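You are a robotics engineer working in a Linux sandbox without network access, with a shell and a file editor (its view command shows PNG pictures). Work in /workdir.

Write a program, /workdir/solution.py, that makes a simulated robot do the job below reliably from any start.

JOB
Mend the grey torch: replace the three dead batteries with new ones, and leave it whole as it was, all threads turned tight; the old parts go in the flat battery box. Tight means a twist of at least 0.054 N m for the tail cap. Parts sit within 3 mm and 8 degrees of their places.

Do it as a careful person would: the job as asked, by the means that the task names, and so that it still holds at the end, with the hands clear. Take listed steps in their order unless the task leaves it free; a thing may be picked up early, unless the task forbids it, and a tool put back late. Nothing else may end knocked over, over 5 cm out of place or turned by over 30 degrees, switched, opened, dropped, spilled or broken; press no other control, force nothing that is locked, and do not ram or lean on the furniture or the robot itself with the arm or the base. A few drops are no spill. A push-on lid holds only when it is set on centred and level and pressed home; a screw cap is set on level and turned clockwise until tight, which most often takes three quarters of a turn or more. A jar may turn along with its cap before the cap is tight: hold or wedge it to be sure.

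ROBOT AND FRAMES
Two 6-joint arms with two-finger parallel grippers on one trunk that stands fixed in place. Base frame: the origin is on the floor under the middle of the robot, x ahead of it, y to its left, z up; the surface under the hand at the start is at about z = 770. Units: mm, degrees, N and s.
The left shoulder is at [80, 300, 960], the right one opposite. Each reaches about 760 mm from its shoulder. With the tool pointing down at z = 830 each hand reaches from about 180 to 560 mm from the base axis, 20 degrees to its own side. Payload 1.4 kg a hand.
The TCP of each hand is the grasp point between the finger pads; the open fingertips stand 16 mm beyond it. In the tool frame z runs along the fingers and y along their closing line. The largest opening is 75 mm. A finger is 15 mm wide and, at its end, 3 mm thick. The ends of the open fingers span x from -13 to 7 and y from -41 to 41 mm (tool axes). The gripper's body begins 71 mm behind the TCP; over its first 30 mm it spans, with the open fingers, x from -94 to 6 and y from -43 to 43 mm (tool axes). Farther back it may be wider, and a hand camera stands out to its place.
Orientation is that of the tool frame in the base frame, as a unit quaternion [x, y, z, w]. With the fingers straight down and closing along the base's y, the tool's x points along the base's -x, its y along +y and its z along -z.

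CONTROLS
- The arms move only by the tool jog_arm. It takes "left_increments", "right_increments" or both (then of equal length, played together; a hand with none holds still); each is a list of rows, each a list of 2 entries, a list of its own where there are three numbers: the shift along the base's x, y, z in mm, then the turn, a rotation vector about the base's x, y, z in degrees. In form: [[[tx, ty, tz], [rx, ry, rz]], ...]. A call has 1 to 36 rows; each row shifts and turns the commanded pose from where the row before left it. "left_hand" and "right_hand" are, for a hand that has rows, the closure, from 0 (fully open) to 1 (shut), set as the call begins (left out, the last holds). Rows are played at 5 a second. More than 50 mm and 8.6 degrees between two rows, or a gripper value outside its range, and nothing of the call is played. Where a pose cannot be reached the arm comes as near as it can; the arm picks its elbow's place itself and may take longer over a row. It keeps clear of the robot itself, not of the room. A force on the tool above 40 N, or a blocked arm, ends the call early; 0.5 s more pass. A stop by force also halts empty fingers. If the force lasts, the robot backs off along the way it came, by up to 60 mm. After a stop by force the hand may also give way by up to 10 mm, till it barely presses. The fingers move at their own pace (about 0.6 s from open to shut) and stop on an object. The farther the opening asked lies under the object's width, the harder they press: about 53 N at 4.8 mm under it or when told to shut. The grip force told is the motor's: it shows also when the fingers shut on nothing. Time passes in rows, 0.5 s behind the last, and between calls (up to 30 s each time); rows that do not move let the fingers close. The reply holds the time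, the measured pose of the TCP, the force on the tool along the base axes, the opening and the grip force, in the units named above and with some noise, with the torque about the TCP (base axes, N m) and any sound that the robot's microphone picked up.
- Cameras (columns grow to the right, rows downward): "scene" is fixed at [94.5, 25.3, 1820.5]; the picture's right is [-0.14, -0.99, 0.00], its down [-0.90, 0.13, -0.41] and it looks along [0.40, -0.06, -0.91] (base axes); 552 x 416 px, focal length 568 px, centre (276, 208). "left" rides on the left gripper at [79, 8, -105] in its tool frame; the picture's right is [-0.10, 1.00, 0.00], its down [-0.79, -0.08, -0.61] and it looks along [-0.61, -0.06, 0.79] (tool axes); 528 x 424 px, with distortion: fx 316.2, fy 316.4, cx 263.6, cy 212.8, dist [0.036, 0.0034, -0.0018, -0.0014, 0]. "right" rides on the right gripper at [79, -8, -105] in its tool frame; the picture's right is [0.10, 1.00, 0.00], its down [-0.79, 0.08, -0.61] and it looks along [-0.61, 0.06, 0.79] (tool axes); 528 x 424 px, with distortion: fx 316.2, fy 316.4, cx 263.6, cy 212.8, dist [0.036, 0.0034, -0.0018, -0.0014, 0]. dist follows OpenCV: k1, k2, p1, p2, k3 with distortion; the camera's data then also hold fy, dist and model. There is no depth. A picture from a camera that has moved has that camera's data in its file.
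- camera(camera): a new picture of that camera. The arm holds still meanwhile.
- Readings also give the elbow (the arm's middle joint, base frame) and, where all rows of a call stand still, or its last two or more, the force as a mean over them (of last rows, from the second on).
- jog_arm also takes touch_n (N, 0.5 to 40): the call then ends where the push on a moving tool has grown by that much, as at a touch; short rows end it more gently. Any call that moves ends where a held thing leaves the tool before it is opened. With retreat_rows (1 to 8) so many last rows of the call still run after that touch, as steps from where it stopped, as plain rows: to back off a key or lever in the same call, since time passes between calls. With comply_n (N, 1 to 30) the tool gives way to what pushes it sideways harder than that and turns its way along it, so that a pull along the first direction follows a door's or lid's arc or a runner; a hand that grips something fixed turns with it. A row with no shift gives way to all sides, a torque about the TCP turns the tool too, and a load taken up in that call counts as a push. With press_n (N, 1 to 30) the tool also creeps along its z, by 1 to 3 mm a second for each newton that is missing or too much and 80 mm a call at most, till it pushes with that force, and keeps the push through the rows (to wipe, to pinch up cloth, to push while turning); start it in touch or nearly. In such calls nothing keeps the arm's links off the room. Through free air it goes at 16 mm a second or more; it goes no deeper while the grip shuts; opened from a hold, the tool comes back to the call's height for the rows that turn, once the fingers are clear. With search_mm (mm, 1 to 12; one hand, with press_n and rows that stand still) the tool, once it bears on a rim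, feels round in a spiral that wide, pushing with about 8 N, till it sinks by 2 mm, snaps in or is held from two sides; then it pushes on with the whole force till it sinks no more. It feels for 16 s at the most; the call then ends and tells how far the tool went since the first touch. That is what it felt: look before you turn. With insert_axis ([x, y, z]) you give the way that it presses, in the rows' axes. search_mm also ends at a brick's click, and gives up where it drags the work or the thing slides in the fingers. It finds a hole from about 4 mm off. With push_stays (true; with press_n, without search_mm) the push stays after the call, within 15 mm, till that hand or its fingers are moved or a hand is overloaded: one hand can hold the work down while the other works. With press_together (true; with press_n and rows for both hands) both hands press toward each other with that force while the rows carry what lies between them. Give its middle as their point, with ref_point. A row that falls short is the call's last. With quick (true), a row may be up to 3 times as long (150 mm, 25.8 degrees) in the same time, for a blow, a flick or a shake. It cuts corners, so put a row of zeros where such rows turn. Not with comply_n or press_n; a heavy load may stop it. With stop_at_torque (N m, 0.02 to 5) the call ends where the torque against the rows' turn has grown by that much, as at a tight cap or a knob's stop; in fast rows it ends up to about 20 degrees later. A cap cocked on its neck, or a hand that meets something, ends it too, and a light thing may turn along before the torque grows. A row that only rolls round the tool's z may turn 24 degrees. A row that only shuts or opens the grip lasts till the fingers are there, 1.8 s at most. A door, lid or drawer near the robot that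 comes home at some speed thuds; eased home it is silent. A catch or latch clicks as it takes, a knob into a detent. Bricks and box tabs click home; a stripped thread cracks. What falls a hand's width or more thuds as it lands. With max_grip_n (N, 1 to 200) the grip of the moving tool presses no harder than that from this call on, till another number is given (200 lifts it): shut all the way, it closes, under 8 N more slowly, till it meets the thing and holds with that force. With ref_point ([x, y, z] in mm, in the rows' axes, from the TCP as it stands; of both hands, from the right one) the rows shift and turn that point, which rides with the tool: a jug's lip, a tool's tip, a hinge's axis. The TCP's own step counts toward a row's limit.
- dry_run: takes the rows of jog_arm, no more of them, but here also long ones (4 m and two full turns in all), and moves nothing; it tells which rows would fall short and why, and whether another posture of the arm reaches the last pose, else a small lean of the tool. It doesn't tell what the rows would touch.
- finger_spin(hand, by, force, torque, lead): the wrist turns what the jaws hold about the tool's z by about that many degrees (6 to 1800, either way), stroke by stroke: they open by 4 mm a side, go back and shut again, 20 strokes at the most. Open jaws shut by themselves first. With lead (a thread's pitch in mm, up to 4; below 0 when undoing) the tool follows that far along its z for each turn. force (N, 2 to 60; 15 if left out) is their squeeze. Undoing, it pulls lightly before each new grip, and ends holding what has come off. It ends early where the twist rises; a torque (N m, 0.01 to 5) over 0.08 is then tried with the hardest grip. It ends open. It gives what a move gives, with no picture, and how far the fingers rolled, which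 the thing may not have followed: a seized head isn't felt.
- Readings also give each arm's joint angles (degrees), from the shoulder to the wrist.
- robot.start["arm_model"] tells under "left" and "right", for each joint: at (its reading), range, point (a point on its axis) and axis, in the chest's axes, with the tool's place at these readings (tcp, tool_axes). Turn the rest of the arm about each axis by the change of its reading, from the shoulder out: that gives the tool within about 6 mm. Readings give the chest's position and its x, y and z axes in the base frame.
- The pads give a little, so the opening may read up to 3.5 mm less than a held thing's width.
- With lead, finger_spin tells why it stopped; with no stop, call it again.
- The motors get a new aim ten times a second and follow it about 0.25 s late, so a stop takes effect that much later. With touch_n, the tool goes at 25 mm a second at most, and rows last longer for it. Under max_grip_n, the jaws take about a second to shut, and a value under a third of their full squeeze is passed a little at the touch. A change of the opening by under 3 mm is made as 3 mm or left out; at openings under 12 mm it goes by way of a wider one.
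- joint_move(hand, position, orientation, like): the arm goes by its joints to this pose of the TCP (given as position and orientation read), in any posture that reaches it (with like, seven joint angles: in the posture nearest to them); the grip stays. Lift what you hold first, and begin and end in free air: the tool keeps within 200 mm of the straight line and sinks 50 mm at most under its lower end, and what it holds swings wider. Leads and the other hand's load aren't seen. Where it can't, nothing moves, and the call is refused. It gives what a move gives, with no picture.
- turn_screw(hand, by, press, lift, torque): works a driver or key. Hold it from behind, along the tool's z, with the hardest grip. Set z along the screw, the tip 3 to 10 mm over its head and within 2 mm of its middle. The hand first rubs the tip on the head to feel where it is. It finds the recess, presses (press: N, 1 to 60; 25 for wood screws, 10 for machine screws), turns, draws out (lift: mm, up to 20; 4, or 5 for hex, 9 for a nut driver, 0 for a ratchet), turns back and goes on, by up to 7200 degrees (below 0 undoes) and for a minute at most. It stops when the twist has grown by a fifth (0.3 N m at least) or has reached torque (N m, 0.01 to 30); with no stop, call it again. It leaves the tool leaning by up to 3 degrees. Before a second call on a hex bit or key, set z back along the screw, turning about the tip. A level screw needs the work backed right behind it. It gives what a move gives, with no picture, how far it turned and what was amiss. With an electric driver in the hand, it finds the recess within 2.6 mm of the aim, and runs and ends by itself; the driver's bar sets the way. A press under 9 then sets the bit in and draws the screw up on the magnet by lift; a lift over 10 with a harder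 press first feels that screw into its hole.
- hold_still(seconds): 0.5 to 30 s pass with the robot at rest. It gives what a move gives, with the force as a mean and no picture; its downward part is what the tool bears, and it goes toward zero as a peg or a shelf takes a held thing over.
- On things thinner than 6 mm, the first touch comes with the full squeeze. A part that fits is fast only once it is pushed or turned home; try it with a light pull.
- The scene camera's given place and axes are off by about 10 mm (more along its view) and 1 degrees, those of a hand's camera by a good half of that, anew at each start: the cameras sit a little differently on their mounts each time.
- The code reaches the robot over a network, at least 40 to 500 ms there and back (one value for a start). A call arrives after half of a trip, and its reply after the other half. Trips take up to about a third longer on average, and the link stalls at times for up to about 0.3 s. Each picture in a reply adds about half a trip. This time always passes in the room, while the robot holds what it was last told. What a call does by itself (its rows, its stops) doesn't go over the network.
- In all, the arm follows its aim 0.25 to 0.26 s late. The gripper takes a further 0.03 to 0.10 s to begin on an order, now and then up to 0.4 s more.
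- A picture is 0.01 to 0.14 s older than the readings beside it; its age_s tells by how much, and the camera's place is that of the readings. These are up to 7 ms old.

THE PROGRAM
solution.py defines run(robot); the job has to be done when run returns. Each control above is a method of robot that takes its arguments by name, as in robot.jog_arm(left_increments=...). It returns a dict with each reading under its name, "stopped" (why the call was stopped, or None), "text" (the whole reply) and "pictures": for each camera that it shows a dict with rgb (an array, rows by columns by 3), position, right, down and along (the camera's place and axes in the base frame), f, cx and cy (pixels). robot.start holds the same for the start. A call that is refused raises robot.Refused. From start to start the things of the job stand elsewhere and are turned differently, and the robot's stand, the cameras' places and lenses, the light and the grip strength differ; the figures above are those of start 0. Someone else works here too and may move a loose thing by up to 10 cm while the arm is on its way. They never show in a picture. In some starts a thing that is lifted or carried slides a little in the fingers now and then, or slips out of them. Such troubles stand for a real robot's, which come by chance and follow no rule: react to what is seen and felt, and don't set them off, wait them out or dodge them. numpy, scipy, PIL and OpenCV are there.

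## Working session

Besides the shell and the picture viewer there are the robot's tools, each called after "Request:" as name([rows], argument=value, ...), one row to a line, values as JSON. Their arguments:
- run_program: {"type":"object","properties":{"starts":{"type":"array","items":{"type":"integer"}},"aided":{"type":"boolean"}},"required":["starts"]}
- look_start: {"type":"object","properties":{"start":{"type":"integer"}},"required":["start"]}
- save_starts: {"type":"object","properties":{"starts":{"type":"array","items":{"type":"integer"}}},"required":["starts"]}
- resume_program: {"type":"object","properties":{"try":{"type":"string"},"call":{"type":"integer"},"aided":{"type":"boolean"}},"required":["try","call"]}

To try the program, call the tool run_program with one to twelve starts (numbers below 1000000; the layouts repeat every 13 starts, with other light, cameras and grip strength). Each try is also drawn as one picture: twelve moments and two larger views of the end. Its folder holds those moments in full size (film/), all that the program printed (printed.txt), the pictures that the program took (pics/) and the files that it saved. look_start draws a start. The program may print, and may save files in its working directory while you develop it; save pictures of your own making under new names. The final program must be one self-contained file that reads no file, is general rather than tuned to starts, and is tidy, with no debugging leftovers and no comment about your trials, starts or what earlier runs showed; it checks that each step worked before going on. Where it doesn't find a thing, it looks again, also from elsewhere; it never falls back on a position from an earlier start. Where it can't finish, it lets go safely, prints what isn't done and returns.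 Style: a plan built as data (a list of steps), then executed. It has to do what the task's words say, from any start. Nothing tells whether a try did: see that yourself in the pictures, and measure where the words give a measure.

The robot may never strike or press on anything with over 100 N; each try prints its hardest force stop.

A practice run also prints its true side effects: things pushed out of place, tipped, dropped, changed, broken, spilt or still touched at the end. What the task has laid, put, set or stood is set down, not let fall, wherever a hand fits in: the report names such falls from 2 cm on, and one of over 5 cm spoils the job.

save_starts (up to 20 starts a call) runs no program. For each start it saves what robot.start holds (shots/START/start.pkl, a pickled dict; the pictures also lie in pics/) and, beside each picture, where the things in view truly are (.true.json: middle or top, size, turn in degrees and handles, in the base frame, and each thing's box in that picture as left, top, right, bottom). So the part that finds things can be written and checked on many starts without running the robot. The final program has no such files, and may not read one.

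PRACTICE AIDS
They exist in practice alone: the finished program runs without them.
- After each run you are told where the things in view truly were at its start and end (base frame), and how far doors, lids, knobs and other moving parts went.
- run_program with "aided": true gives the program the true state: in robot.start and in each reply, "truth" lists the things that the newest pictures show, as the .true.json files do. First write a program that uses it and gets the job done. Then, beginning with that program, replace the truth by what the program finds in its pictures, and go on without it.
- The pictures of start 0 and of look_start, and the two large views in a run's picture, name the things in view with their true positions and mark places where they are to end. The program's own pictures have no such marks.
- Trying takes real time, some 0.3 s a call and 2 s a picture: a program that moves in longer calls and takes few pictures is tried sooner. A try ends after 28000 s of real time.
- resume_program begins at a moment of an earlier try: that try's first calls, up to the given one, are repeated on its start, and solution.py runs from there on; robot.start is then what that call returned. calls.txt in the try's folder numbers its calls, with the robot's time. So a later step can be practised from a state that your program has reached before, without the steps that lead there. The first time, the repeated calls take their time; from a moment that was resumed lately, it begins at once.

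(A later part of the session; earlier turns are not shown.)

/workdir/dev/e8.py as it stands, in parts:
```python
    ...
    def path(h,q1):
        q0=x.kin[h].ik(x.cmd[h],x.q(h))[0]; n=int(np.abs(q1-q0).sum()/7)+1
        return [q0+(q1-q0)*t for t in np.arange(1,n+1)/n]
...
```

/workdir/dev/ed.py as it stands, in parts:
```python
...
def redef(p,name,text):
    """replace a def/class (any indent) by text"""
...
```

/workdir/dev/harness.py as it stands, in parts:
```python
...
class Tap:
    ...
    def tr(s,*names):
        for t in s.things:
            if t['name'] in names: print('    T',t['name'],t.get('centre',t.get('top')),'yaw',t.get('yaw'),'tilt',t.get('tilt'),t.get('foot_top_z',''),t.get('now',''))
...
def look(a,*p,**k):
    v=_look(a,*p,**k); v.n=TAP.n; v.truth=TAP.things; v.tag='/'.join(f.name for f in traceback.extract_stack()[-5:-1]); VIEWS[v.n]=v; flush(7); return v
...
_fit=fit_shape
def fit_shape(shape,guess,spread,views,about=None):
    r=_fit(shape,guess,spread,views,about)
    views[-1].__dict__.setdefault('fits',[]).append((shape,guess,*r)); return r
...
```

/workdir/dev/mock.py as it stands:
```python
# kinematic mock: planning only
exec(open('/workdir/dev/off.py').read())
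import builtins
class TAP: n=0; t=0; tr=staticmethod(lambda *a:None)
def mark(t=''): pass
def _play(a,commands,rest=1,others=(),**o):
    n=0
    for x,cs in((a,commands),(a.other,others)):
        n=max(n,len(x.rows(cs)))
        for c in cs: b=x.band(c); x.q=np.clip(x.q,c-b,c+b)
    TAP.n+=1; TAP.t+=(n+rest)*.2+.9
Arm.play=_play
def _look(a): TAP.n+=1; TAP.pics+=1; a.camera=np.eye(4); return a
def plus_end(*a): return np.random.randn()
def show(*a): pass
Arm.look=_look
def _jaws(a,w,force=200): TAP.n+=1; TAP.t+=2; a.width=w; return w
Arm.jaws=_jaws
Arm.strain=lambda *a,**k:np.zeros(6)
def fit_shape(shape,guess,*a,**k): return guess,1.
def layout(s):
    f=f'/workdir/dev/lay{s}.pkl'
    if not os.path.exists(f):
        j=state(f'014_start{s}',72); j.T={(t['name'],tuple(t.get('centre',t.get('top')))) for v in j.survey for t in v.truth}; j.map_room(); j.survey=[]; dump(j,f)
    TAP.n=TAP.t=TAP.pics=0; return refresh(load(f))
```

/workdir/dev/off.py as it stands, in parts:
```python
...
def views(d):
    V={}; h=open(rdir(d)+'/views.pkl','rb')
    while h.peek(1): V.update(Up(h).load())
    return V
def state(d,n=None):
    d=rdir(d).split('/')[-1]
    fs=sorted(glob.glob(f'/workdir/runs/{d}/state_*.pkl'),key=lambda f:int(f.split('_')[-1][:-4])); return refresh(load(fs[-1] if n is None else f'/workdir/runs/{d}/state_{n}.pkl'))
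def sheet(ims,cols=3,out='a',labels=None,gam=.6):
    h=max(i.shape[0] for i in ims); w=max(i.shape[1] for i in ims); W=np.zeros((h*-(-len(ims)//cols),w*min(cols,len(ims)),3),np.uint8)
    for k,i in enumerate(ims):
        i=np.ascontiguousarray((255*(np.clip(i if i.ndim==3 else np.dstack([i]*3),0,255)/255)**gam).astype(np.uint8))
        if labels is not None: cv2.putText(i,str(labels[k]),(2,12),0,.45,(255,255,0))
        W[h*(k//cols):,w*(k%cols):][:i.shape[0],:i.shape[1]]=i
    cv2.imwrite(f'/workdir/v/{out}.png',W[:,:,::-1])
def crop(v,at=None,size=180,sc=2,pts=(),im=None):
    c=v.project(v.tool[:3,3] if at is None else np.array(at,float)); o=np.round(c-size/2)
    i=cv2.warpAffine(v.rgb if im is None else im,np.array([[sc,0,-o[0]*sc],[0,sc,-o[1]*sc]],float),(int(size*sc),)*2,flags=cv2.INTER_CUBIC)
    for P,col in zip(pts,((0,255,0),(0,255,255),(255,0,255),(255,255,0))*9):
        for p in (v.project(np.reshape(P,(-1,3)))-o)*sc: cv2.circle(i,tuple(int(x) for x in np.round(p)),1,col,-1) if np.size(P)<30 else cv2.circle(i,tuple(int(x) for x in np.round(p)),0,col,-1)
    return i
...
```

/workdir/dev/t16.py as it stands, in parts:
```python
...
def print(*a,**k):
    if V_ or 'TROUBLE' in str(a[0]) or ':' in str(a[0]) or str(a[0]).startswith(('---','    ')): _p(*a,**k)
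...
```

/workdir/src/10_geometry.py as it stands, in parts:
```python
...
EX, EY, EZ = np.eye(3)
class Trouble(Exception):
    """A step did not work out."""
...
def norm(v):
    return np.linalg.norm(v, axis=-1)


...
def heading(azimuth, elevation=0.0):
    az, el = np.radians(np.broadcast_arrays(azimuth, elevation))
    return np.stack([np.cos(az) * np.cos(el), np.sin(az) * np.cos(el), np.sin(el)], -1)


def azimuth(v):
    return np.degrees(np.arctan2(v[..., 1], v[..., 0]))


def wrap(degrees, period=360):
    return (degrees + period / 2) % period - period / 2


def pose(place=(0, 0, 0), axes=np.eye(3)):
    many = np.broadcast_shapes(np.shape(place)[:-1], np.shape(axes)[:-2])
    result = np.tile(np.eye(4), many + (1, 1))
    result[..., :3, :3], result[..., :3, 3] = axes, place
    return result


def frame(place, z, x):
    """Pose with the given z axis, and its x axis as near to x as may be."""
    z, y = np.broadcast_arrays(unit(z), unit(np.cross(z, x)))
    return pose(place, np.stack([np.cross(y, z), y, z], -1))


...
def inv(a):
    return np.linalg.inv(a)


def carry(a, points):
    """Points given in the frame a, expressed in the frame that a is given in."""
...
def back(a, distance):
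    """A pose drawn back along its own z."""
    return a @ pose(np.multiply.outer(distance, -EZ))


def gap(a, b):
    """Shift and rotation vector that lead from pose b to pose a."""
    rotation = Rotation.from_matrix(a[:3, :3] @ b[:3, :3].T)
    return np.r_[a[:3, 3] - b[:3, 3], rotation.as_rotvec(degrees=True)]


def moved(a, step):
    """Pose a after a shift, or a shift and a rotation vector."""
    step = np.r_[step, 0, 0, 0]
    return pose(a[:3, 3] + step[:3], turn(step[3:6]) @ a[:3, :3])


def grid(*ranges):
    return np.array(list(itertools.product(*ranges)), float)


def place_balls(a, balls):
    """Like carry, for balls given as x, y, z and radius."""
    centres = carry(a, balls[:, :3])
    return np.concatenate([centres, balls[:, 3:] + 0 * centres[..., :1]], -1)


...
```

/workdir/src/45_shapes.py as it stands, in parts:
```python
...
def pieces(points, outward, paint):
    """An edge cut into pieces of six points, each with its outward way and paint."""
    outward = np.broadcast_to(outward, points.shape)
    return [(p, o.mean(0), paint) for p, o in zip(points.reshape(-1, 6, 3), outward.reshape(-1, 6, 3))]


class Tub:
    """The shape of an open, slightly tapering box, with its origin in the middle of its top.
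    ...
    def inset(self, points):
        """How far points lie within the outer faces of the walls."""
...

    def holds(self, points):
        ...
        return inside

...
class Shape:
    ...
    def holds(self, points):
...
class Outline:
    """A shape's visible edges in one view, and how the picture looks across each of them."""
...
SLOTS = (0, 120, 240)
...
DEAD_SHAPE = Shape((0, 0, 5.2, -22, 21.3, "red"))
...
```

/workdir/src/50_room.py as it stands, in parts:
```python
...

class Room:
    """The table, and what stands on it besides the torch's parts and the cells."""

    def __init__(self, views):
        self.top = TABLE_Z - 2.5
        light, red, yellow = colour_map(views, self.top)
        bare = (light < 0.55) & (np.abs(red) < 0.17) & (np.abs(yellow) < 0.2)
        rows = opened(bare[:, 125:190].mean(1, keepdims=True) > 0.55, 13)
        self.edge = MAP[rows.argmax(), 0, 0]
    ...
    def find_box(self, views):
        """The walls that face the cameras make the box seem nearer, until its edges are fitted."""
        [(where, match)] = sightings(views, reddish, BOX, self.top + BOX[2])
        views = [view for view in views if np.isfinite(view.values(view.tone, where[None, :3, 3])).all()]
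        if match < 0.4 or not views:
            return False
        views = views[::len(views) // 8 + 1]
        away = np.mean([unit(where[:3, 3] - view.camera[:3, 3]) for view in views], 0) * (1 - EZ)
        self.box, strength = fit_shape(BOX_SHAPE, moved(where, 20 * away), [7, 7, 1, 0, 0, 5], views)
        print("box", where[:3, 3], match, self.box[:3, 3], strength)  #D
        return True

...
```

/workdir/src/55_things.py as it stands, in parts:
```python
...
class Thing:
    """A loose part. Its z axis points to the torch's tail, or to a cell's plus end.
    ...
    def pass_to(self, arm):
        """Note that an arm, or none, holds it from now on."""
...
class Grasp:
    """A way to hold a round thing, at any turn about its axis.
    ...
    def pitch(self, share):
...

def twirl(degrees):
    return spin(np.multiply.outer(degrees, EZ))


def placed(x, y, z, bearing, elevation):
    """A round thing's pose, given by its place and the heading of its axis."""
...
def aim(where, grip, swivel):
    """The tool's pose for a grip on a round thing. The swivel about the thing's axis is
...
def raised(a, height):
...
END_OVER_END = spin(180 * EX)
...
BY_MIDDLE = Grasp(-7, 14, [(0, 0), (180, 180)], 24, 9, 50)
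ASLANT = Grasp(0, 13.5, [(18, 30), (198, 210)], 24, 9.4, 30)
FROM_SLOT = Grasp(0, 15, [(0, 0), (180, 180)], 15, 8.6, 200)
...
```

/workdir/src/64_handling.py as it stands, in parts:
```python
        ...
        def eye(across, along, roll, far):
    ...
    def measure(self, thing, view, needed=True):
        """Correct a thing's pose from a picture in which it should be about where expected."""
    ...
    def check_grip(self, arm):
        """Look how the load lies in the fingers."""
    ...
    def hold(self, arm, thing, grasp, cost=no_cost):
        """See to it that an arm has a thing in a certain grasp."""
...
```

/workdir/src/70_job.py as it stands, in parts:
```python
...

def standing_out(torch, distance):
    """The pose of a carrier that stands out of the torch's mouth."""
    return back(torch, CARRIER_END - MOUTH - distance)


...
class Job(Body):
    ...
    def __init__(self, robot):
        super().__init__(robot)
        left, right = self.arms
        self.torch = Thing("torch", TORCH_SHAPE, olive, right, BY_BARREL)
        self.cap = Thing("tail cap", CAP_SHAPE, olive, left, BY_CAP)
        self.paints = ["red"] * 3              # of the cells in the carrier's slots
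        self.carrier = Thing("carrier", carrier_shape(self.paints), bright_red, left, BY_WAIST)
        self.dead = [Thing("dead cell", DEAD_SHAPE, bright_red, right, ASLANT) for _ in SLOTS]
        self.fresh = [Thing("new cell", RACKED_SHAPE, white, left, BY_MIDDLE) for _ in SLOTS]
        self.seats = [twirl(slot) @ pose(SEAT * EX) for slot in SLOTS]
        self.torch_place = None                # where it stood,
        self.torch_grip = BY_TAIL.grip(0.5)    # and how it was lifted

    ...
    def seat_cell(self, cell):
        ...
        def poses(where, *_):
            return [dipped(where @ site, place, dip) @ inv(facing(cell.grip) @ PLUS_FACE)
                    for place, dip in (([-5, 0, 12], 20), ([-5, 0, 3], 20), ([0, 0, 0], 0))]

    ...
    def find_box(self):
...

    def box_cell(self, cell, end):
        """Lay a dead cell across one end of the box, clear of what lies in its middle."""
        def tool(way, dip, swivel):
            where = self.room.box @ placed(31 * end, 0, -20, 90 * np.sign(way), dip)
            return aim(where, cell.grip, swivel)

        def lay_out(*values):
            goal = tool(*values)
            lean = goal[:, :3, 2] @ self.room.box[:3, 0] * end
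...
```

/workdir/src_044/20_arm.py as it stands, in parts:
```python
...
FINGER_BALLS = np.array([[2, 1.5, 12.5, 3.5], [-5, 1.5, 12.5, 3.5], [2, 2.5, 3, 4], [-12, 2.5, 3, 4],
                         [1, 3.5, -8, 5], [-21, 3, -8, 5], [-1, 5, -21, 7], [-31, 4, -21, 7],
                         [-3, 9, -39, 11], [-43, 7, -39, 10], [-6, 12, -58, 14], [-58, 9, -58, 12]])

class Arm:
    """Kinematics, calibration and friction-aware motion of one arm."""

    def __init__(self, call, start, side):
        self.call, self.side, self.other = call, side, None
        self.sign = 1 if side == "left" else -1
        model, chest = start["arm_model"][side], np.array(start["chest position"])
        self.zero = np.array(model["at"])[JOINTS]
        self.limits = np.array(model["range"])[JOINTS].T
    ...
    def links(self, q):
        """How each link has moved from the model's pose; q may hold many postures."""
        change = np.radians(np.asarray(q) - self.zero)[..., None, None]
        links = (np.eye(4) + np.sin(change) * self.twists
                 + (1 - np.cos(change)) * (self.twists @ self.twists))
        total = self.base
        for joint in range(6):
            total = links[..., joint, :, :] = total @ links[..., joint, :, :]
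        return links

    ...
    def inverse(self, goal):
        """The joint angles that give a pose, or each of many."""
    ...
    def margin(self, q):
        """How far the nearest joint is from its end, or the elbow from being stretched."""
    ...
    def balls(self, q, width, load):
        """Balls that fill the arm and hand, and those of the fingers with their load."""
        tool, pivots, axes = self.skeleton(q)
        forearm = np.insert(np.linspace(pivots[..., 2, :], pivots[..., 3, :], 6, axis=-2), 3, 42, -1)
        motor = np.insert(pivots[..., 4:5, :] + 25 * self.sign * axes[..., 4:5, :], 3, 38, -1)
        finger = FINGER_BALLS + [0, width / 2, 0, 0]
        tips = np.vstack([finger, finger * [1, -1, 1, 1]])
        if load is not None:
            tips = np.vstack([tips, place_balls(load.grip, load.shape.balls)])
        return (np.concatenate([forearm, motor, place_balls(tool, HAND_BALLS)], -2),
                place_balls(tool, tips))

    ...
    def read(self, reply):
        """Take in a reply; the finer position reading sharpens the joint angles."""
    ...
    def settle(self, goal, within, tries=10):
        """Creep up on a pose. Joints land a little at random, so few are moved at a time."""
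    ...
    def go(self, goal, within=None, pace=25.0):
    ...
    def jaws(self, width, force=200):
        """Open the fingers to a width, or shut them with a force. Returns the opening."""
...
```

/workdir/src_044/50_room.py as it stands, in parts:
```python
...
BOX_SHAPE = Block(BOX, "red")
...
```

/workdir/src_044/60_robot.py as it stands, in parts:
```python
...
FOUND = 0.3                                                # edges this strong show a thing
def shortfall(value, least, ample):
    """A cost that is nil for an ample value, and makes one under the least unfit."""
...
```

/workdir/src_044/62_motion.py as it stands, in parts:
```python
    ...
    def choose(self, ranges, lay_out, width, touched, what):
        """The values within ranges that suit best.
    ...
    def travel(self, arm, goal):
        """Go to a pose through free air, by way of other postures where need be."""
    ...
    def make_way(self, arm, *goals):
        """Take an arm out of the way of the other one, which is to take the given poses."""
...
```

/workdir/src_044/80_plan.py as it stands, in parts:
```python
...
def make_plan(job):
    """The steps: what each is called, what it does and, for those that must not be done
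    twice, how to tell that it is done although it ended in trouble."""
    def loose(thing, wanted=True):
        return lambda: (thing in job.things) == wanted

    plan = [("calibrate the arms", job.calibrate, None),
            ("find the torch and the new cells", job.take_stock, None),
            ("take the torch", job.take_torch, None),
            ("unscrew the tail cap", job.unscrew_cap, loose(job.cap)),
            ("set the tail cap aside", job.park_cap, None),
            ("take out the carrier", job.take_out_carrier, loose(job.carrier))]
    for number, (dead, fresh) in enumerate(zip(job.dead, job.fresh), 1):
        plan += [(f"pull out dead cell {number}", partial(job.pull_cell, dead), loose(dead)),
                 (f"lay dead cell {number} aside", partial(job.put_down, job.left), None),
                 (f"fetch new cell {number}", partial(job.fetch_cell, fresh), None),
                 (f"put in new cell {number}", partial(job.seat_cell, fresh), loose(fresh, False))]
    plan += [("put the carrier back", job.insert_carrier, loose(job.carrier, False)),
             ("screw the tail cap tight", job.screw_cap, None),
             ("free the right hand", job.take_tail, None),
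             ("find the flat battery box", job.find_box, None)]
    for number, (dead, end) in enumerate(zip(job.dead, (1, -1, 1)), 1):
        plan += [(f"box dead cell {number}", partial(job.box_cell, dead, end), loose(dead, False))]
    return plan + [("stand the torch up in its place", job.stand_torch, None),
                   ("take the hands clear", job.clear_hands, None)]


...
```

```bash
cd /workdir; sed -i 's/((\[-5, 0, 12\], 20)/(([-5, 0, 15], 20)/' src/70_job.py; sed -i 's/def plus_end(\*a): return np.random.randn()/def plus_end(*a): return np.random.randn()*.01/' dev/mock.py; cat > dev/t57.py <<'E'
exec(open('/workdir/dev/mock.py').read())
CELL_BALLS=grid([0],[0],np.linspace(-19,19,9),[5.2])
def fit_in(balls,others):
    c=balls[...,None,:3]-others[:,:3]; c[...,2]=np.maximum(c[...,2],0)
    return (norm(c)-balls[...,3:]-others[:,3]).min((-1,-2))
def walls(b): return (np.maximum(BOX_SHAPE.inset(b[...,:3])-2.2,b[...,2])-b[...,3]).min(-1)
for s in map(int,sys.argv[1:]):
    j=layout(s); j.things=[]; j.room.box[:2,3]=np.array([p for n,p in j.T if n=='flat battery box'][0][:2])-[3,0]; R=j.right; box=j.room.box
    if box[0,1]<0: box=box@twirl(180)
    d=box[:3,3]-[80,-300,0]; print('---',s,norm(d[:2]).round(),wrap(azimuth(box[:3,1])-azimuth(d)).round())
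    heap=np.vstack([place_balls(w,CELL_BALLS) for w in HEAP]); R.width=13
    for name,ur,vr,br in ('long far',(10,24),(18,28),(-30,30)),('long far2',(10,24),(18,28),(150,210)),('long near',(-24,-10),(-28,-18),(-30,30)),('long near2',(-24,-10),(-28,-18),(150,210)),('B',(26,38),(-12,12),(-120,-60)),('A',(-38,-26),(-12,12),(-120,-60)):
        def parts(u,v,z,b,dip,sw,off):
            grip=Grasp(0,13.5,[(24,24)],0,0,0).grip(0)@pose(np.multiply.outer(off,EZ)); w=placed(u,v,z,b,dip); tool=aim(w,grip,sw); f=FINGER_BALLS+[0,5,0,0]
            cb=place_balls(w,CELL_BALLS); rest=cb.copy(); rest[...,2]=-33.5
            B=np.concatenate([place_balls(tool,np.vstack([f,f*[1,-1,1,1]])),rest],-2)
            return fit_in(B,heap),walls(B),z+33.5,R.margin(R.inverse(box@tool)),box@tool
        def lay(*v):
            g,w,drop,m,tool=parts(*v); return ((10-g).clip(0)/4)**2+((3-w).clip(0)/2)**2+(drop/12)**2+shortfall(m,3,14),[{R:raised(tool,50)}]
        _p=print; print=lambda *a,**k:0
        try: v=j.choose([ur,vr,(-31,0),br,(-35,35),(-50,50),(-13,13)],lay,None,None,'')
        finally: print=_p
        print(name,v.round(),'heap,wall,drop,margin',np.ravel(parts(*v[:,None])[:4]).round(1))
E
python3 dev/t57.py 9 5 0 1 6 7 10 11 | sed 's/heap,wall,drop,margin/|/; s/  */ /g'
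```

```text
--- 9 430.0 9.0
long far [ 19. 18. -27. -24. 10. 6. -9.] | [ 7.7 2. 6.1 37.9]
long far2 [ 20. 21. -24. 173. 35. -4. -10.] | [ 7.7 2.2 9.9 25.6]
long near [-19. -19. -27. -20. 23. -2. -4.] | [ 7.5 2.1 6.4 26.7]
long near2 [-20. -19. -26. 165. 30. 4. -13.] | [ 7.3 2.4 7.7 25.5]
B [ 32. 7. -27. -79. -0. 12. 11.] | [ 7.2 2.7 6.5 66.4]
A [-30. -8. -31. -71. 14. -5. -11.] | [ 7.5 2.2 2.6 37.2]
--- 5 516.0 6.0
long far [ 19. 18. -28. -24. 0. 6. -3.] | [ 7.3 2. 5.9 25.4]
long far2 [ 20. 19. -22. 164. 35. -8. -10.] | [ 7.2 2.8 11.2 17.9]
long near [-20. -18. -21. -26. -17. -1. 11.] | [ 9. 2. 12.9 42.5]
long near2 [-20. -18. -28. 161. 26. 1. -13.] | [ 8.3 1.5 5.5 14. ]
B [ 32. 7. -26. -79. 1. 12. 10.] | [ 7.8 2.2 7. 42.2]
A [-33. -5. -29. -82. 6. -13. -10.] | [ 7.7 2.4 4.7 37. ]
--- 0 579.0 23.0
long far [ 19. 20. -15. -21. 7. 35. -11.] | [ 7.1 1.9 18.4 13.7]
long far2 [ 22. 19. -18. 152. 35. -30. -4.] | [ 6.9 2. 15.2 16.8]
long near [-19. -18. -12. -27. 27. 22. -4.] | [ 9.5 1. 21.8 21.8]
long near2 [-19. -18. -15. 154. 23. -20. -11.] | [ 8.7 2.1 18.8 23.3]
B [ 33. 3. -21. -83. -16. 15. 12.] | [ 7.1 2.4 12.3 28.8]
A [-32. -8. -19. -79. -10. 0. -6.] | [ 7.7 1.9 14.8 27.9]
--- 1 485.0 14.0
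long far [ 19. 19. -27. -24. 11. 8. -10.] | [ 7.9 1.9 6.3 35.8]
long far2 [ 20. 20. -24. 167. 30. -5. -7.] | [ 7.8 2.3 9.9 27.5]
long near [-19. -19. -25. -22. 17. -4. -1.] | [ 7.4 2.2 8.4 25. ]
long near2 [-20. -18. -28. 156. 22. 2. -13.] | [ 8.8 2.4 5.5 18.3]
B [ 32. 6. -27. -80. 5. 11. 9.] | [ 7.3 2.6 6.2 52. ]
A [-30. -8. -31. -71. 14. -5. -11.] | [ 7.5 2.2 2.6 37.6]
--- 6 504.0 -28.0
long far [ 19. 19. -29. -21. 11. 5. -8.] | [ 7.2 2.1 4.8 32.7]
long far2 [ 20. 23. -24. 190. 35. -11. -12.] | [ 6.5 2.4 9.9 12.8]
long near [-19. -18. -24. -24. 9. -2. 4.] | [ 7.4 2.1 9.8 29.7]
long near2 [-21. -21. -24. 189. 35. 4. -13.] | [ 5.4 1.9 9.8 14.5]
B [ 31. 7. -27. -75. -5. 10. 13.] | [ 7.1 2.5 6.1 56.5]
A [-30. -8. -31. -74. 11. -6. -10.] | [ 7.2 2.4 2.6 33.5]
--- 7 478.0 -10.0
long far [ 19. 19. -29. -21. 10. 3. -8.] | [ 7.2 2. 4.3 31.8]
long far2 [ 21. 24. -24. 188. 35. -12. -13.] | [ 7.7 1.6 9.2 26.7]
long near [-19. -19. -23. -24. -9. -7. 13.] | [ 7.9 1.9 10.3 40.2]
long near2 [-20. -20. -25. 175. 35. 2. -13.] | [ 7. 2.2 8.7 16.3]
B [ 32. 7. -27. -79. -5. 11. 13.] | [ 7.4 2.5 6.9 61.3]
A [-34. -4. -28. -83. 7. -16. -13.] | [ 7.6 2.4 5.3 49.7]
--- 10 514.0 2.0
long far [ 18. 20. -28. -19. -7. 10. -0.] | [ 6.9 1.9 5.9 32. ]
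long far2 [ 20. 21. -21. 174. 35. -13. -9.] | [ 7.7 2.6 12.5 24.3]
long near [-20. -18. -22. -26. -16. -1. 13.] | [ 8.8 2. 11.9 40.6]
long near2 [-20. -18. -15. 162. 32. -3. -8.] | [ 8.2 2.3 18.6 13.5]
B [ 31. 7. -27. -75. -5. 10. 13.] | [ 7.1 2.5 6.1 48.5]
A [-33. -6. -30. -81. 8. -12. -10.] | [ 7.6 2.4 3.9 27. ]
--- 11 444.0 -12.0
long far [ 19. 20. -29. -21. 9. 3. -6.] | [ 7.6 1.7 4.6 44.5]
long far2 [ 21. 19. -24. 166. 34. -0. -9.] | [ 8. 2.1 9.2 14.7]
long near [-18. -20. -26. -21. 20. -4. -2.] | [ 7.8 1.7 7.1 28.5]
long near2 [-19. -23. -28. 173. 26. 9. -13.] | [ 7. 2.5 5.9 17.8]
B [ 32. 7. -27. -79. -0. 12. 11.] | [ 7.2 2.7 6.5 67.5]
A [-29. -9. -31. -68. 16. -2. -11.] | [ 7.6 2.1 2.5 41.1]
```

```bash
cd /workdir; python3 - <<'E'
import re
s=open('dev/t57.py').read()
a=s.index("for name,ur,vr,br in"); b=s.index("\n",a)
s=s[:a]+"for name,ur,vr,br in ('B',(33,37),(-7,-5),(-95,-80)),('far',(14,20),(24.5,27),(-3,3)),('A',(-37,-33),(5,7),(-95,-80)),('near',(-20,-14),(-27,-24.5),(-3,3)):"+s[b:]
open('dev/t57.py','w').write(s)
E
python3 dev/t57.py 9 5 0 6 | sed 's/heap,wall,drop,margin/|/; s/  */ /g'
```

```text
--- 9 430.0 9.0
B [ 33. -5. -20. -82. 10. 8. 13.] | [ 6.1 2.4 13.8 46. ]
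far [ 20. 24. -23. -3. 25. 20. -13.] | [ 8. 1. 10.4 14.4]
A [-33. 5. -23. -85. -6. -15. -13.] | [ 6.3 2.1 10.3 64.4]
near [-19. -24. -26. 2. 20. -7. -9.] | [ 6.1 -0.1 7.4 20.2]
--- 5 516.0 6.0
B [ 33. -6. -20. -83. 2. 9. 13.] | [ 6. 2.4 13.9 40.6]
far [ 19. 25. -24. -2. 17. 28. -13.] | [ 6.2 1.1 9.1 18.4]
A [-33. 5. -25. -85. -6. -8. -13.] | [ 6.2 2.2 8.6 58.9]
near [-20. -25. -11. 0. 35. 1. -13.] | [ 8.8 0.5 22.6 23.1]
--- 0 579.0 23.0
B [ 33. -5. -17. -85. -15. 12. 13.] | [ 6.2 2.3 16.3 28.1]
far [ 19. 26. -8. -2. -21. 50. 13.] | [ 7.7 1.2 25.7 10.4]
A [-34. 6. -25. -82. -11. -5. -13.] | [ 5.3 1.7 8. 20.6]
near [-18. -26. 0. -3. -27. 46. 13.] | [ 7.3 -0.5 33.5 10.9]
--- 6 504.0 -28.0
B [ 33. -6. -20. -83. 2. 9. 13.] | [ 6. 2.4 13.9 43.8]
far [ 20. 24. -23. -3. 28. 17. -13.] | [ 8.2 0.9 10.5 35.5]
A [-33. 5. -25. -84. -4. -8. -13.] | [ 6. 2.2 8. 60.1]
near [-20. -24. -23. -2. -20. -12. 13.] | [ 7.5 0.2 10.1 33.9]
```

```bash
cd /workdir; cat > /tmp/p4.py <<'E'
import sys; sys.path.insert(0,'/workdir/dev'); from ed import *
sub('55','def twirl(','''class EitherWay(Grasp):
    """A grasp for a thing whose ends are alike: along counts toward the camera's side."""

    def grip(self, share):
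        return back(super().grip(share), -2 * self.along * (self.pitch(share) > 90))


def twirl(''','ASLANT = Grasp(0, 13.5, [(18, 30), (198, 210)], 24, 9.4, 30)','''BY_NEAR_END = EitherWay(12, 13.5, [(20, 30), (200, 210)], 24, 9.4, 30)
BY_FAR_END = EitherWay(-12, 13.5, [(12, 26), (192, 206)], 24, 9.4, 30)''')
sub('70','[Thing("dead cell", DEAD_SHAPE, bright_red, right, ASLANT) for _ in SLOTS]','''[Thing("dead cell", DEAD_SHAPE, bright_red, right, grasp)
                     for grasp in (BY_NEAR_END, BY_NEAR_END, BY_FAR_END)]''',
'''

def standing_out''','''# Where the dead cells go in the box, clear of the heap in its middle: x, y and bearing.
BERTHS = [(-31, -7, -77), (19, 24, -2), (33.5, -5, -85)]


def standing_out''')
redef('70','box_cell','''    def box_cell(self, cell, berth):
        """Lay a dead cell in the box, as low down as the fingers fit in."""
        def lying(height, dip):
            return placed(*berth[:2], height, berth[2], dip)

        def tool(height, dip, swivel):
            grip = cell.grip if cell.grip[0, 2] > 0 else cell.grip @ END_OVER_END
            return self.room.box @ aim(lying(height, dip), grip, swivel)

        def lay_out(height, dip, swivel):
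            goal = tool(height, dip, swivel)
            q = right.inverse(goal)
            balls = place_balls(inv(self.room.box) @ goal, finger_balls(10))
            to_heap, to_walls = room_in_box(balls)
            drop = height - HEAP[0][2, 3]
            return ((np.maximum(9 - to_heap, 0) / 4) ** 2 + (np.maximum(3 - to_walls, 0) / 2) ** 2
                    + (drop / 12) ** 2 + shortfall(drop - 0.37 * np.abs(dip), 1, 2)
                    + shortfall(right.margin(q), 3, 14)), [{right: raised(goal, 50)}]

        right = self.right
        self.hold(right, cell, cell.usual)
        self.check_grip(right)
        choice = self.choose([(-32, 0), (-35, 35), (-50, 50)], lay_out, None, None,
                             "reach into the box")
        self.make_way(self.left, raised(tool(*choice), 50))
        self.travel(right, raised(tool(*choice), 50))
        for rise in 20 - choice[0], 12:
            view = right.look()
            self.measure(cell, view, needed=False)
            where, strength = fit_shape(BOX_SHAPE, self.room.box, [4, 4, 1, 0.3, 0.3, 2], [view])
            print("  box", TAP.n, gap(where, self.room.box).round(1), strength)  #D
            if strength < FOUND:
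                self.find_box()
                raise Trouble("the flat battery box was not where it should be")
            self.room.box = where
            right.settle(raised(tool(*choice), (right.at - tool(*choice))[2, 3]), rise / 10)
            right.go(raised(tool(*choice), rise), 1.5, pace=4)
        right.go(tool(*choice), 2, pace=3)
        right.look()  #D
        cell.pass_to(None)
        self.things.remove(cell)
        right.jaws(13)
        right.go(raised(right.at, 55), pace=5)
        right.look(), TAP.tr("dead battery", "flat battery box")  #D
''')
sub('80','''    for number, (dead, end) in enumerate(zip(job.dead, (1, -1, 1)), 1):
        plan += [(f"box dead cell {number}", partial(job.box_cell, dead, end), loose(dead, False))]''',
'''    for number, (dead, berth) in enumerate(zip(job.dead, BERTHS), 1):
        plan += [(f"box dead cell {number}", partial(job.box_cell, dead, berth), loose(dead, False))]''')
sub('20','''        finger = FINGER_BALLS + [0, width / 2, 0, 0]
        tips = np.vstack([finger, finger * [1, -1, 1, 1]])
''','''        tips = finger_balls(width)
''','class Arm:','''def finger_balls(width):
    finger = FINGER_BALLS + [0, width / 2, 0, 0]
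    return np.vstack([finger, finger * [1, -1, 1, 1]])


class Arm:''')
sub('50','class Room:','''def room_in_box(balls):
    """How far balls in the box's frame, lowered from above, keep from its heap and its walls."""
    heap = carry(np.array(HEAP), grid([0], [0], np.linspace(-19, 19, 9))).reshape(-1, 3)
    to_heap = norm(np.maximum(balls[..., None, :3] - heap, [-np.inf, -np.inf, 0])).min(-1) - 5.2
    to_walls = np.maximum(BOX_SHAPE.inset(balls[..., :3]) - 2.2, balls[..., 2])
    return (to_heap - balls[..., 3]).min(-1), (to_walls - balls[..., 3]).min(-1)


class Room:''','''        self.box, strength = fit_shape(BOX_SHAPE, moved(where, 20 * away), [7, 7, 1, 0, 0, 5], views)
''','''        guess = frame(where[:3, 3] + 20 * away, EZ, where[:3, 0] * np.sign(where[0, 1]))
        self.box, strength = fit_shape(BOX_SHAPE, guess, [7, 7, 1, 0, 0, 5], views)
''')
E
python3 /tmp/p4.py; echo "ASLANT=BY_NEAR_END; Block=Tub" >> dev/harness.py; cat > dev/t58.py <<'E'
exec(open('/workdir/dev/off.py').read())
V=views('044_start14'); j=state('044_start14',1125); K=[k for k in V if 1115<k<=1125]; j.room.find_box([V[k] for k in K]); B=j.room.box; print(azimuth(B[:3,0])); ims=[]
for k in K[-2:]+[1144,1153,1171]:
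    v=V[k]
    for _ in range(3):
        w,s=_fit(BOX_SHAPE,moved(B,np.random.normal(size=3)*[3,3,0]),[4,4,1,.3,.3,2],[v]); print(k,gap(inv(B)@w,np.eye(4)).round(1),round(s,2))
    ims.append(crop(v,carry(w,-15*EZ),260,2,[Outline(BOX_SHAPE,w,v,2).points]))
sheet(ims,3)
E
python3 dev/t58.py
```

```text
box [ 552.  -200.   809.5] 0.5721729633640802 [ 551.63 -198.89  805.55] 0.2788039785343103
-70.2645979636307
1123 [ 0.  -0.5  0.6  0.2 -0.   0.2] 0.42
1123 [-0.  -0.1  0.3  0.2 -0.   0.1] 0.41
1123 [-0.  -0.3  0.5  0.2 -0.   0.1] 0.41
1125 [ 0.7 -0.7  0.1 -0.   0.1  0.2] 0.44
1125 [ 0.8 -0.7  0.2 -0.   0.1  0.2] 0.4
1125 [ 0.7 -0.6  0.1 -0.   0.1  0.2] 0.43
1144 [-3.8  1.1 -1.8  0.   0.  -0.3] 0.38
1144 [-3.8  1.  -1.8  0.   0.  -0.4] 0.4
1144 [-3.8  0.9 -1.7 -0.   0.  -0.3] 0.39
1153 [-2.9  0.3  0.8 -0.  -0.1 -0.9] 0.37
1153 [-2.9  0.3  0.7 -0.  -0.1 -0.9] 0.38
1153 [-2.9  0.4  0.7 -0.  -0.1 -0.8] 0.39
1171 [-3.7  0.6 -2.  -0.1 -0.1 -1.2] 0.33
1171 [-2.7 -0.7 -0.8 -0.  -0.1  0.3] 0.31
1171 [-3.8  0.6 -2.  -0.1 -0.1 -1.2] 0.32
```

View /workdir/v/a.png

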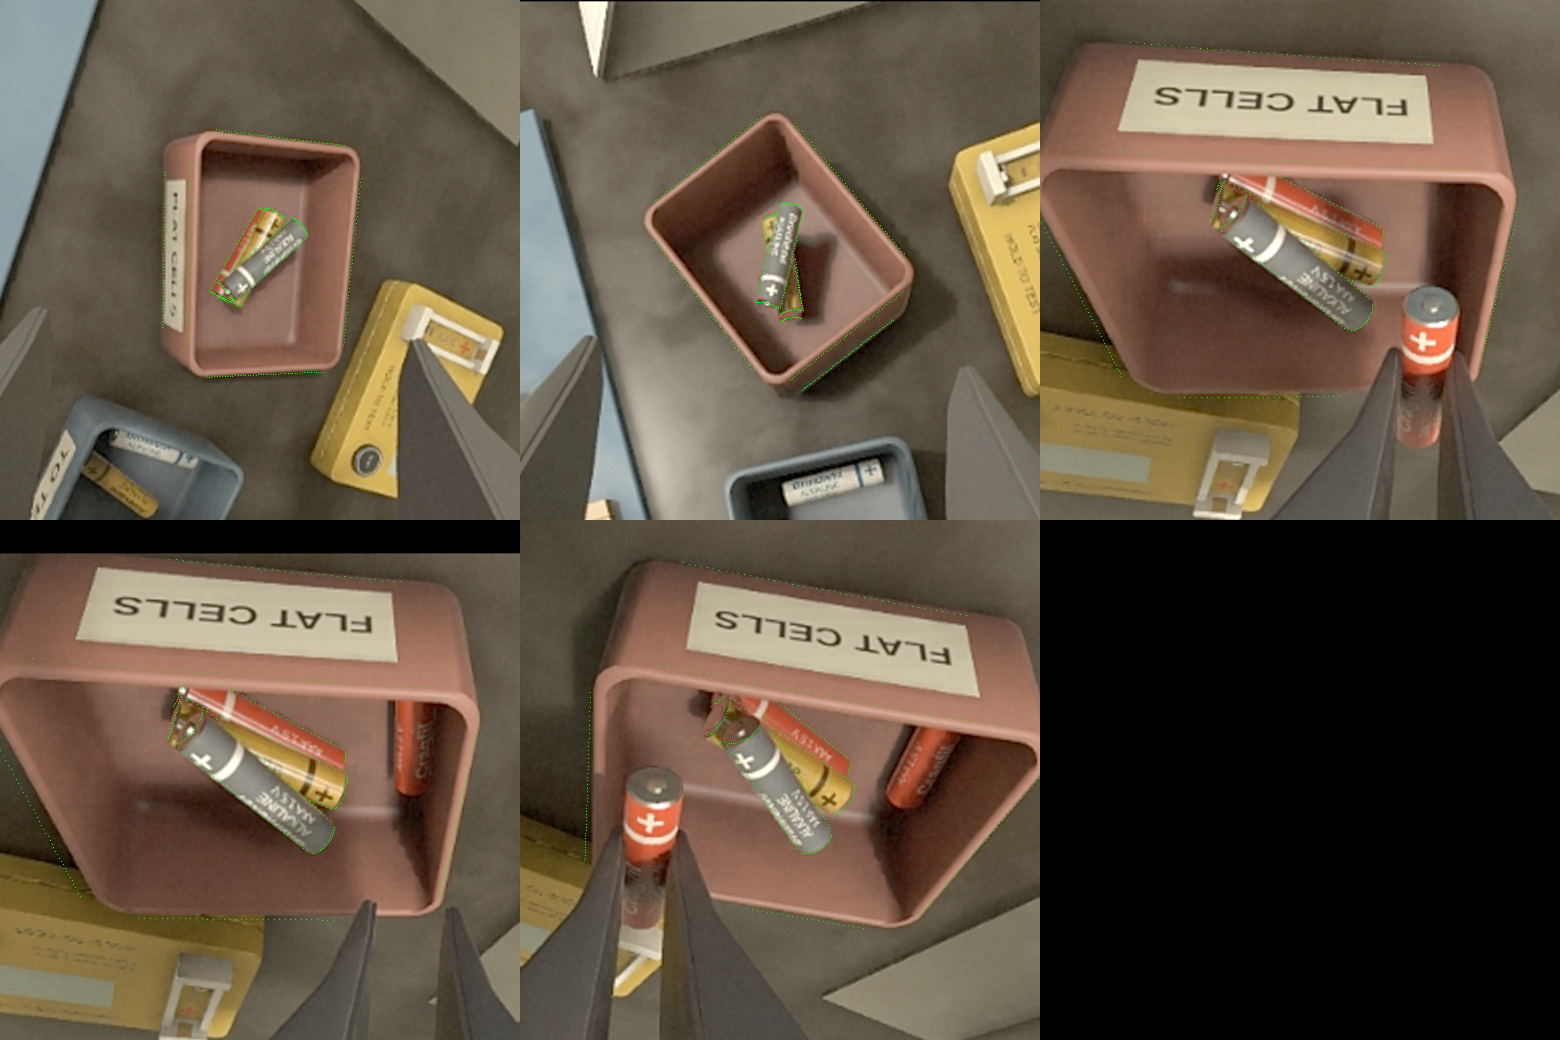

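```bash
cd /workdir; cat > dev/t59.py <<'E'
exec(open('/workdir/dev/off.py').read())
V=views('044_start14'); j=state('044_start14',1125); K=[k for k in V if 1115<k<=1125]; j.room.find_box([V[k] for k in K]); B=j.room.box
K+=[1144,1153,1171]; V={k:V[k] for k in K}
class T2(Tub):
    def edges(s,eye):
        r=Tub.edges(s,eye)[64:]
        for side in range(0,360,90):
            ways=heading(side)+np.linspace(-.75,.75,48)[:,None]*heading(side+90)
            r+=pieces(ways*s.size/2,heading(side),'red')+pieces(ways*(s.size/2-s.t)-s.size[2]*EZ,heading(side),'red')
        return r
    def inset(s,p): return (s.size[:2]/2+s.t/s.size[2]*p[...,2:]-np.abs(p[...,:2])).min(-1)
def mk(p):
    s=T2(np.array(p[:3],float),'red',[(moved(w,[0,0,p[4]]),c) for w,c in BOX_SHAPE.contents]); s.t=p[3]; return s
def f(p): R=[_fit(mk(p),B,[4,4,3,.5,.5,2],[V[k]]) for k in K]; return np.mean([r[1] for r in R]),R
p=np.array([92,72,42,1.,0]); best,R=f(p)
for st in 1,1,.5:
    for i in range(5):
        for d in st,-st:
            q=p.copy(); q[i]+=d; v,r=f(q)
            if v>best: best,p,R=v,q,r; break
    print(p,best)
for k,(w,s) in zip(K,R): print(k,gap(inv(B)@w,np.eye(4)).round(1),w[2,3].round(1),round(s,2))
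sheet([crop(V[k],carry(w,-15*EZ),260,2,[Outline(mk(p),w,V[k],2).points]) for k,(w,s) in list(zip(K,R))[3:]],3)
E
time python3 dev/t59.py
```

```text
box [ 552.  -200.   809.5] 0.5721729633640802 [ 551.63 -198.89  805.55] 0.2788039785343103
[93. 73. 42.  1.  0.] 0.34335191030382084
[94. 74. 41.  1.  0.] 0.35351278812965414
[94.5 74.5 41.5  1.  -0.5] 0.36047824689395175
1118 [-0.9 -0.7 -1.9 -0.1  0.   0.5] 803.6 0.04
1121 [-2.9  1.2  2.8  0.1 -0.2  0.4] 808.4 0.43
1123 [ 0.1 -2.   3.2  0.5 -0.   0.2] 808.8 0.44
1125 [ 1.6 -1.   2.2 -0.1  0.   0.3] 807.7 0.43
1144 [-3.7  2.2 -2.4 -0.   0.2 -0. ] 803.1 0.42
1153 [-3.   0.2  1.5 -0.  -0.2 -1. ] 807.0 0.39
1171 [-3.9  1.9 -2.8 -0.2 -0.1 -0.6] 802.8 0.38
real	0m12.549s
user	0m24.198s
sys	0m0.147s
```

View /workdir/v/a.png

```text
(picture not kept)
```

```bash
cd /workdir; python3 - <<'E'
s=open('dev/t59.py').read(); s=s[:s.index('def f(p)')]
s+='''
ims=[]
for k in K[1:]:
    a=mk([95,75,42,1,0]); a.contents=[]; b=mk([95,75,42,1,0]); b.edges=lambda eye,b=b:Tub.edges(b,eye)[64:]
    R=[_fit(x,B,[5,5,6,.5,.5,2],[V[k]]) for x in (a,b)]
    print(k,*[(gap(inv(B)@w,np.eye(4)).round(1),round(float(s),2)) for w,s in R])
    if k>1125: ims.append(crop(V[k],carry(R[0][0],-15*EZ),300,2,[Outline(mk([95,75,42,1,0]),R[0][0],V[k],2).points]))
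sheet(ims,3)
'''
open('dev/t60.py','w').write(s)
E
python3 dev/t60.py | sed 's/array//g; s/  */ /g'
```

```text
box [ 552. -200. 809.5] 0.5721729633640802 [ 551.63 -198.89 805.55] 0.2788039785343103
1121 (([-2.6, 0.7, 2.3, -0.1, -0.2, 0.5]), 0.48) (([-2.2, 1.7, 0.5, -0. , -0. , -0.3]), 0.42)
1123 (([-0.1, -2.1, 2.4, 0.4, 0. , 0.6]), 0.56) (([ 0.4, 2.2, -3.8, 0. , 0.1, -0.2]), 0.46)
1125 (([ 1.2, -0.7, 1.2, -0. , -0. , 0.6]), 0.52) (([-2.9, 1.2, 2.5, 0. , -0. , 1. ]), 0.4)
1144 (([-4.4, -2. , -3.9, 0. , 0.1, 1. ]), 0.37) (([-3.7, 1.2, -2. , -0. , -0. , -0.5]), 0.57)
1153 (([-4.3, -2.8, -1. , 0.3, 0.1, -0.1]), 0.51) (([-2.6, 1.1, -0.3, -0.1, -0. , -1. ]), 0.61)
1171 (([-5.3, 2.4, -3.7, -0.1, 0. , 0.3]), 0.4) (([-3.8, 2.9, -4. , -0.2, -0.2, 0.5]), 0.46)
```

View /workdir/v/a.png

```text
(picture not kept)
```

```bash
cd /workdir; python3 - <<'E'
s=open('dev/t59.py').read()
s=s.replace("pieces(ways*s.size/2,heading(side),'red')+","pieces(ways*s.size/2-.5*EZ,heading(side),None)+pieces(ways*(s.size/2-s.w)-.5*EZ,-heading(side),None)+").replace("heading(side),'red')","heading(side),None)")
s=s.replace("s.t=p[3];","s.t=p[3]; s.w=p[5];").replace("[92,72,42,1.,0]","[92,72,42,0.,0,3]").replace("range(5)","range(6)").replace("K+=[1144","K=K[1:]+[1144").replace("for st in 1,1,.5","for st in 1,.5,.5").replace("[3:]],3)","[3:]],3)").replace("    def inset","""    def holds(s,p):
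        r=(np.abs(s.inset(p)-s.w/2)<s.w/2-.5)&(p[...,2]<-.6)
        for w,c in s.contents: r|=c.holds(carry(inv(w),p))
        return r
    def inset""").replace("260,2","290,2")
open('dev/t61.py','w').write(s)
E
python3 dev/t61.py
```

```text
box [ 552.  -200.   809.5] 0.5721729633640802 [ 551.63 -198.89  805.55] 0.2788039785343103
[92. 72. 41.  1.  1.  2.] 0.7261678417165998
[92.5 72.  41.   1.   0.5  2. ] 0.7346362298532932
[93.  72.5 41.5  1.   0.   2. ] 0.741792716602436
1121 [-2.5  0.8  4.  -0.1 -0.2  0.9] 809.5 0.77
1123 [-0.2  0.   0.2  0.3 -0.   0.5] 805.8 0.83
1125 [ 2.  -0.9  2.2 -0.3  0.6  0.5] 807.8 0.87
1144 [-4.1  0.9 -1.4 -0.1  0.2  0.6] 804.2 0.69
1153 [-3.7 -1.   2.8 -0.1 -0.1 -0.3] 808.3 0.62
1171 [-4.1 -0.1 -0.9  0.  -0.2 -0.5] 804.7 0.69
```

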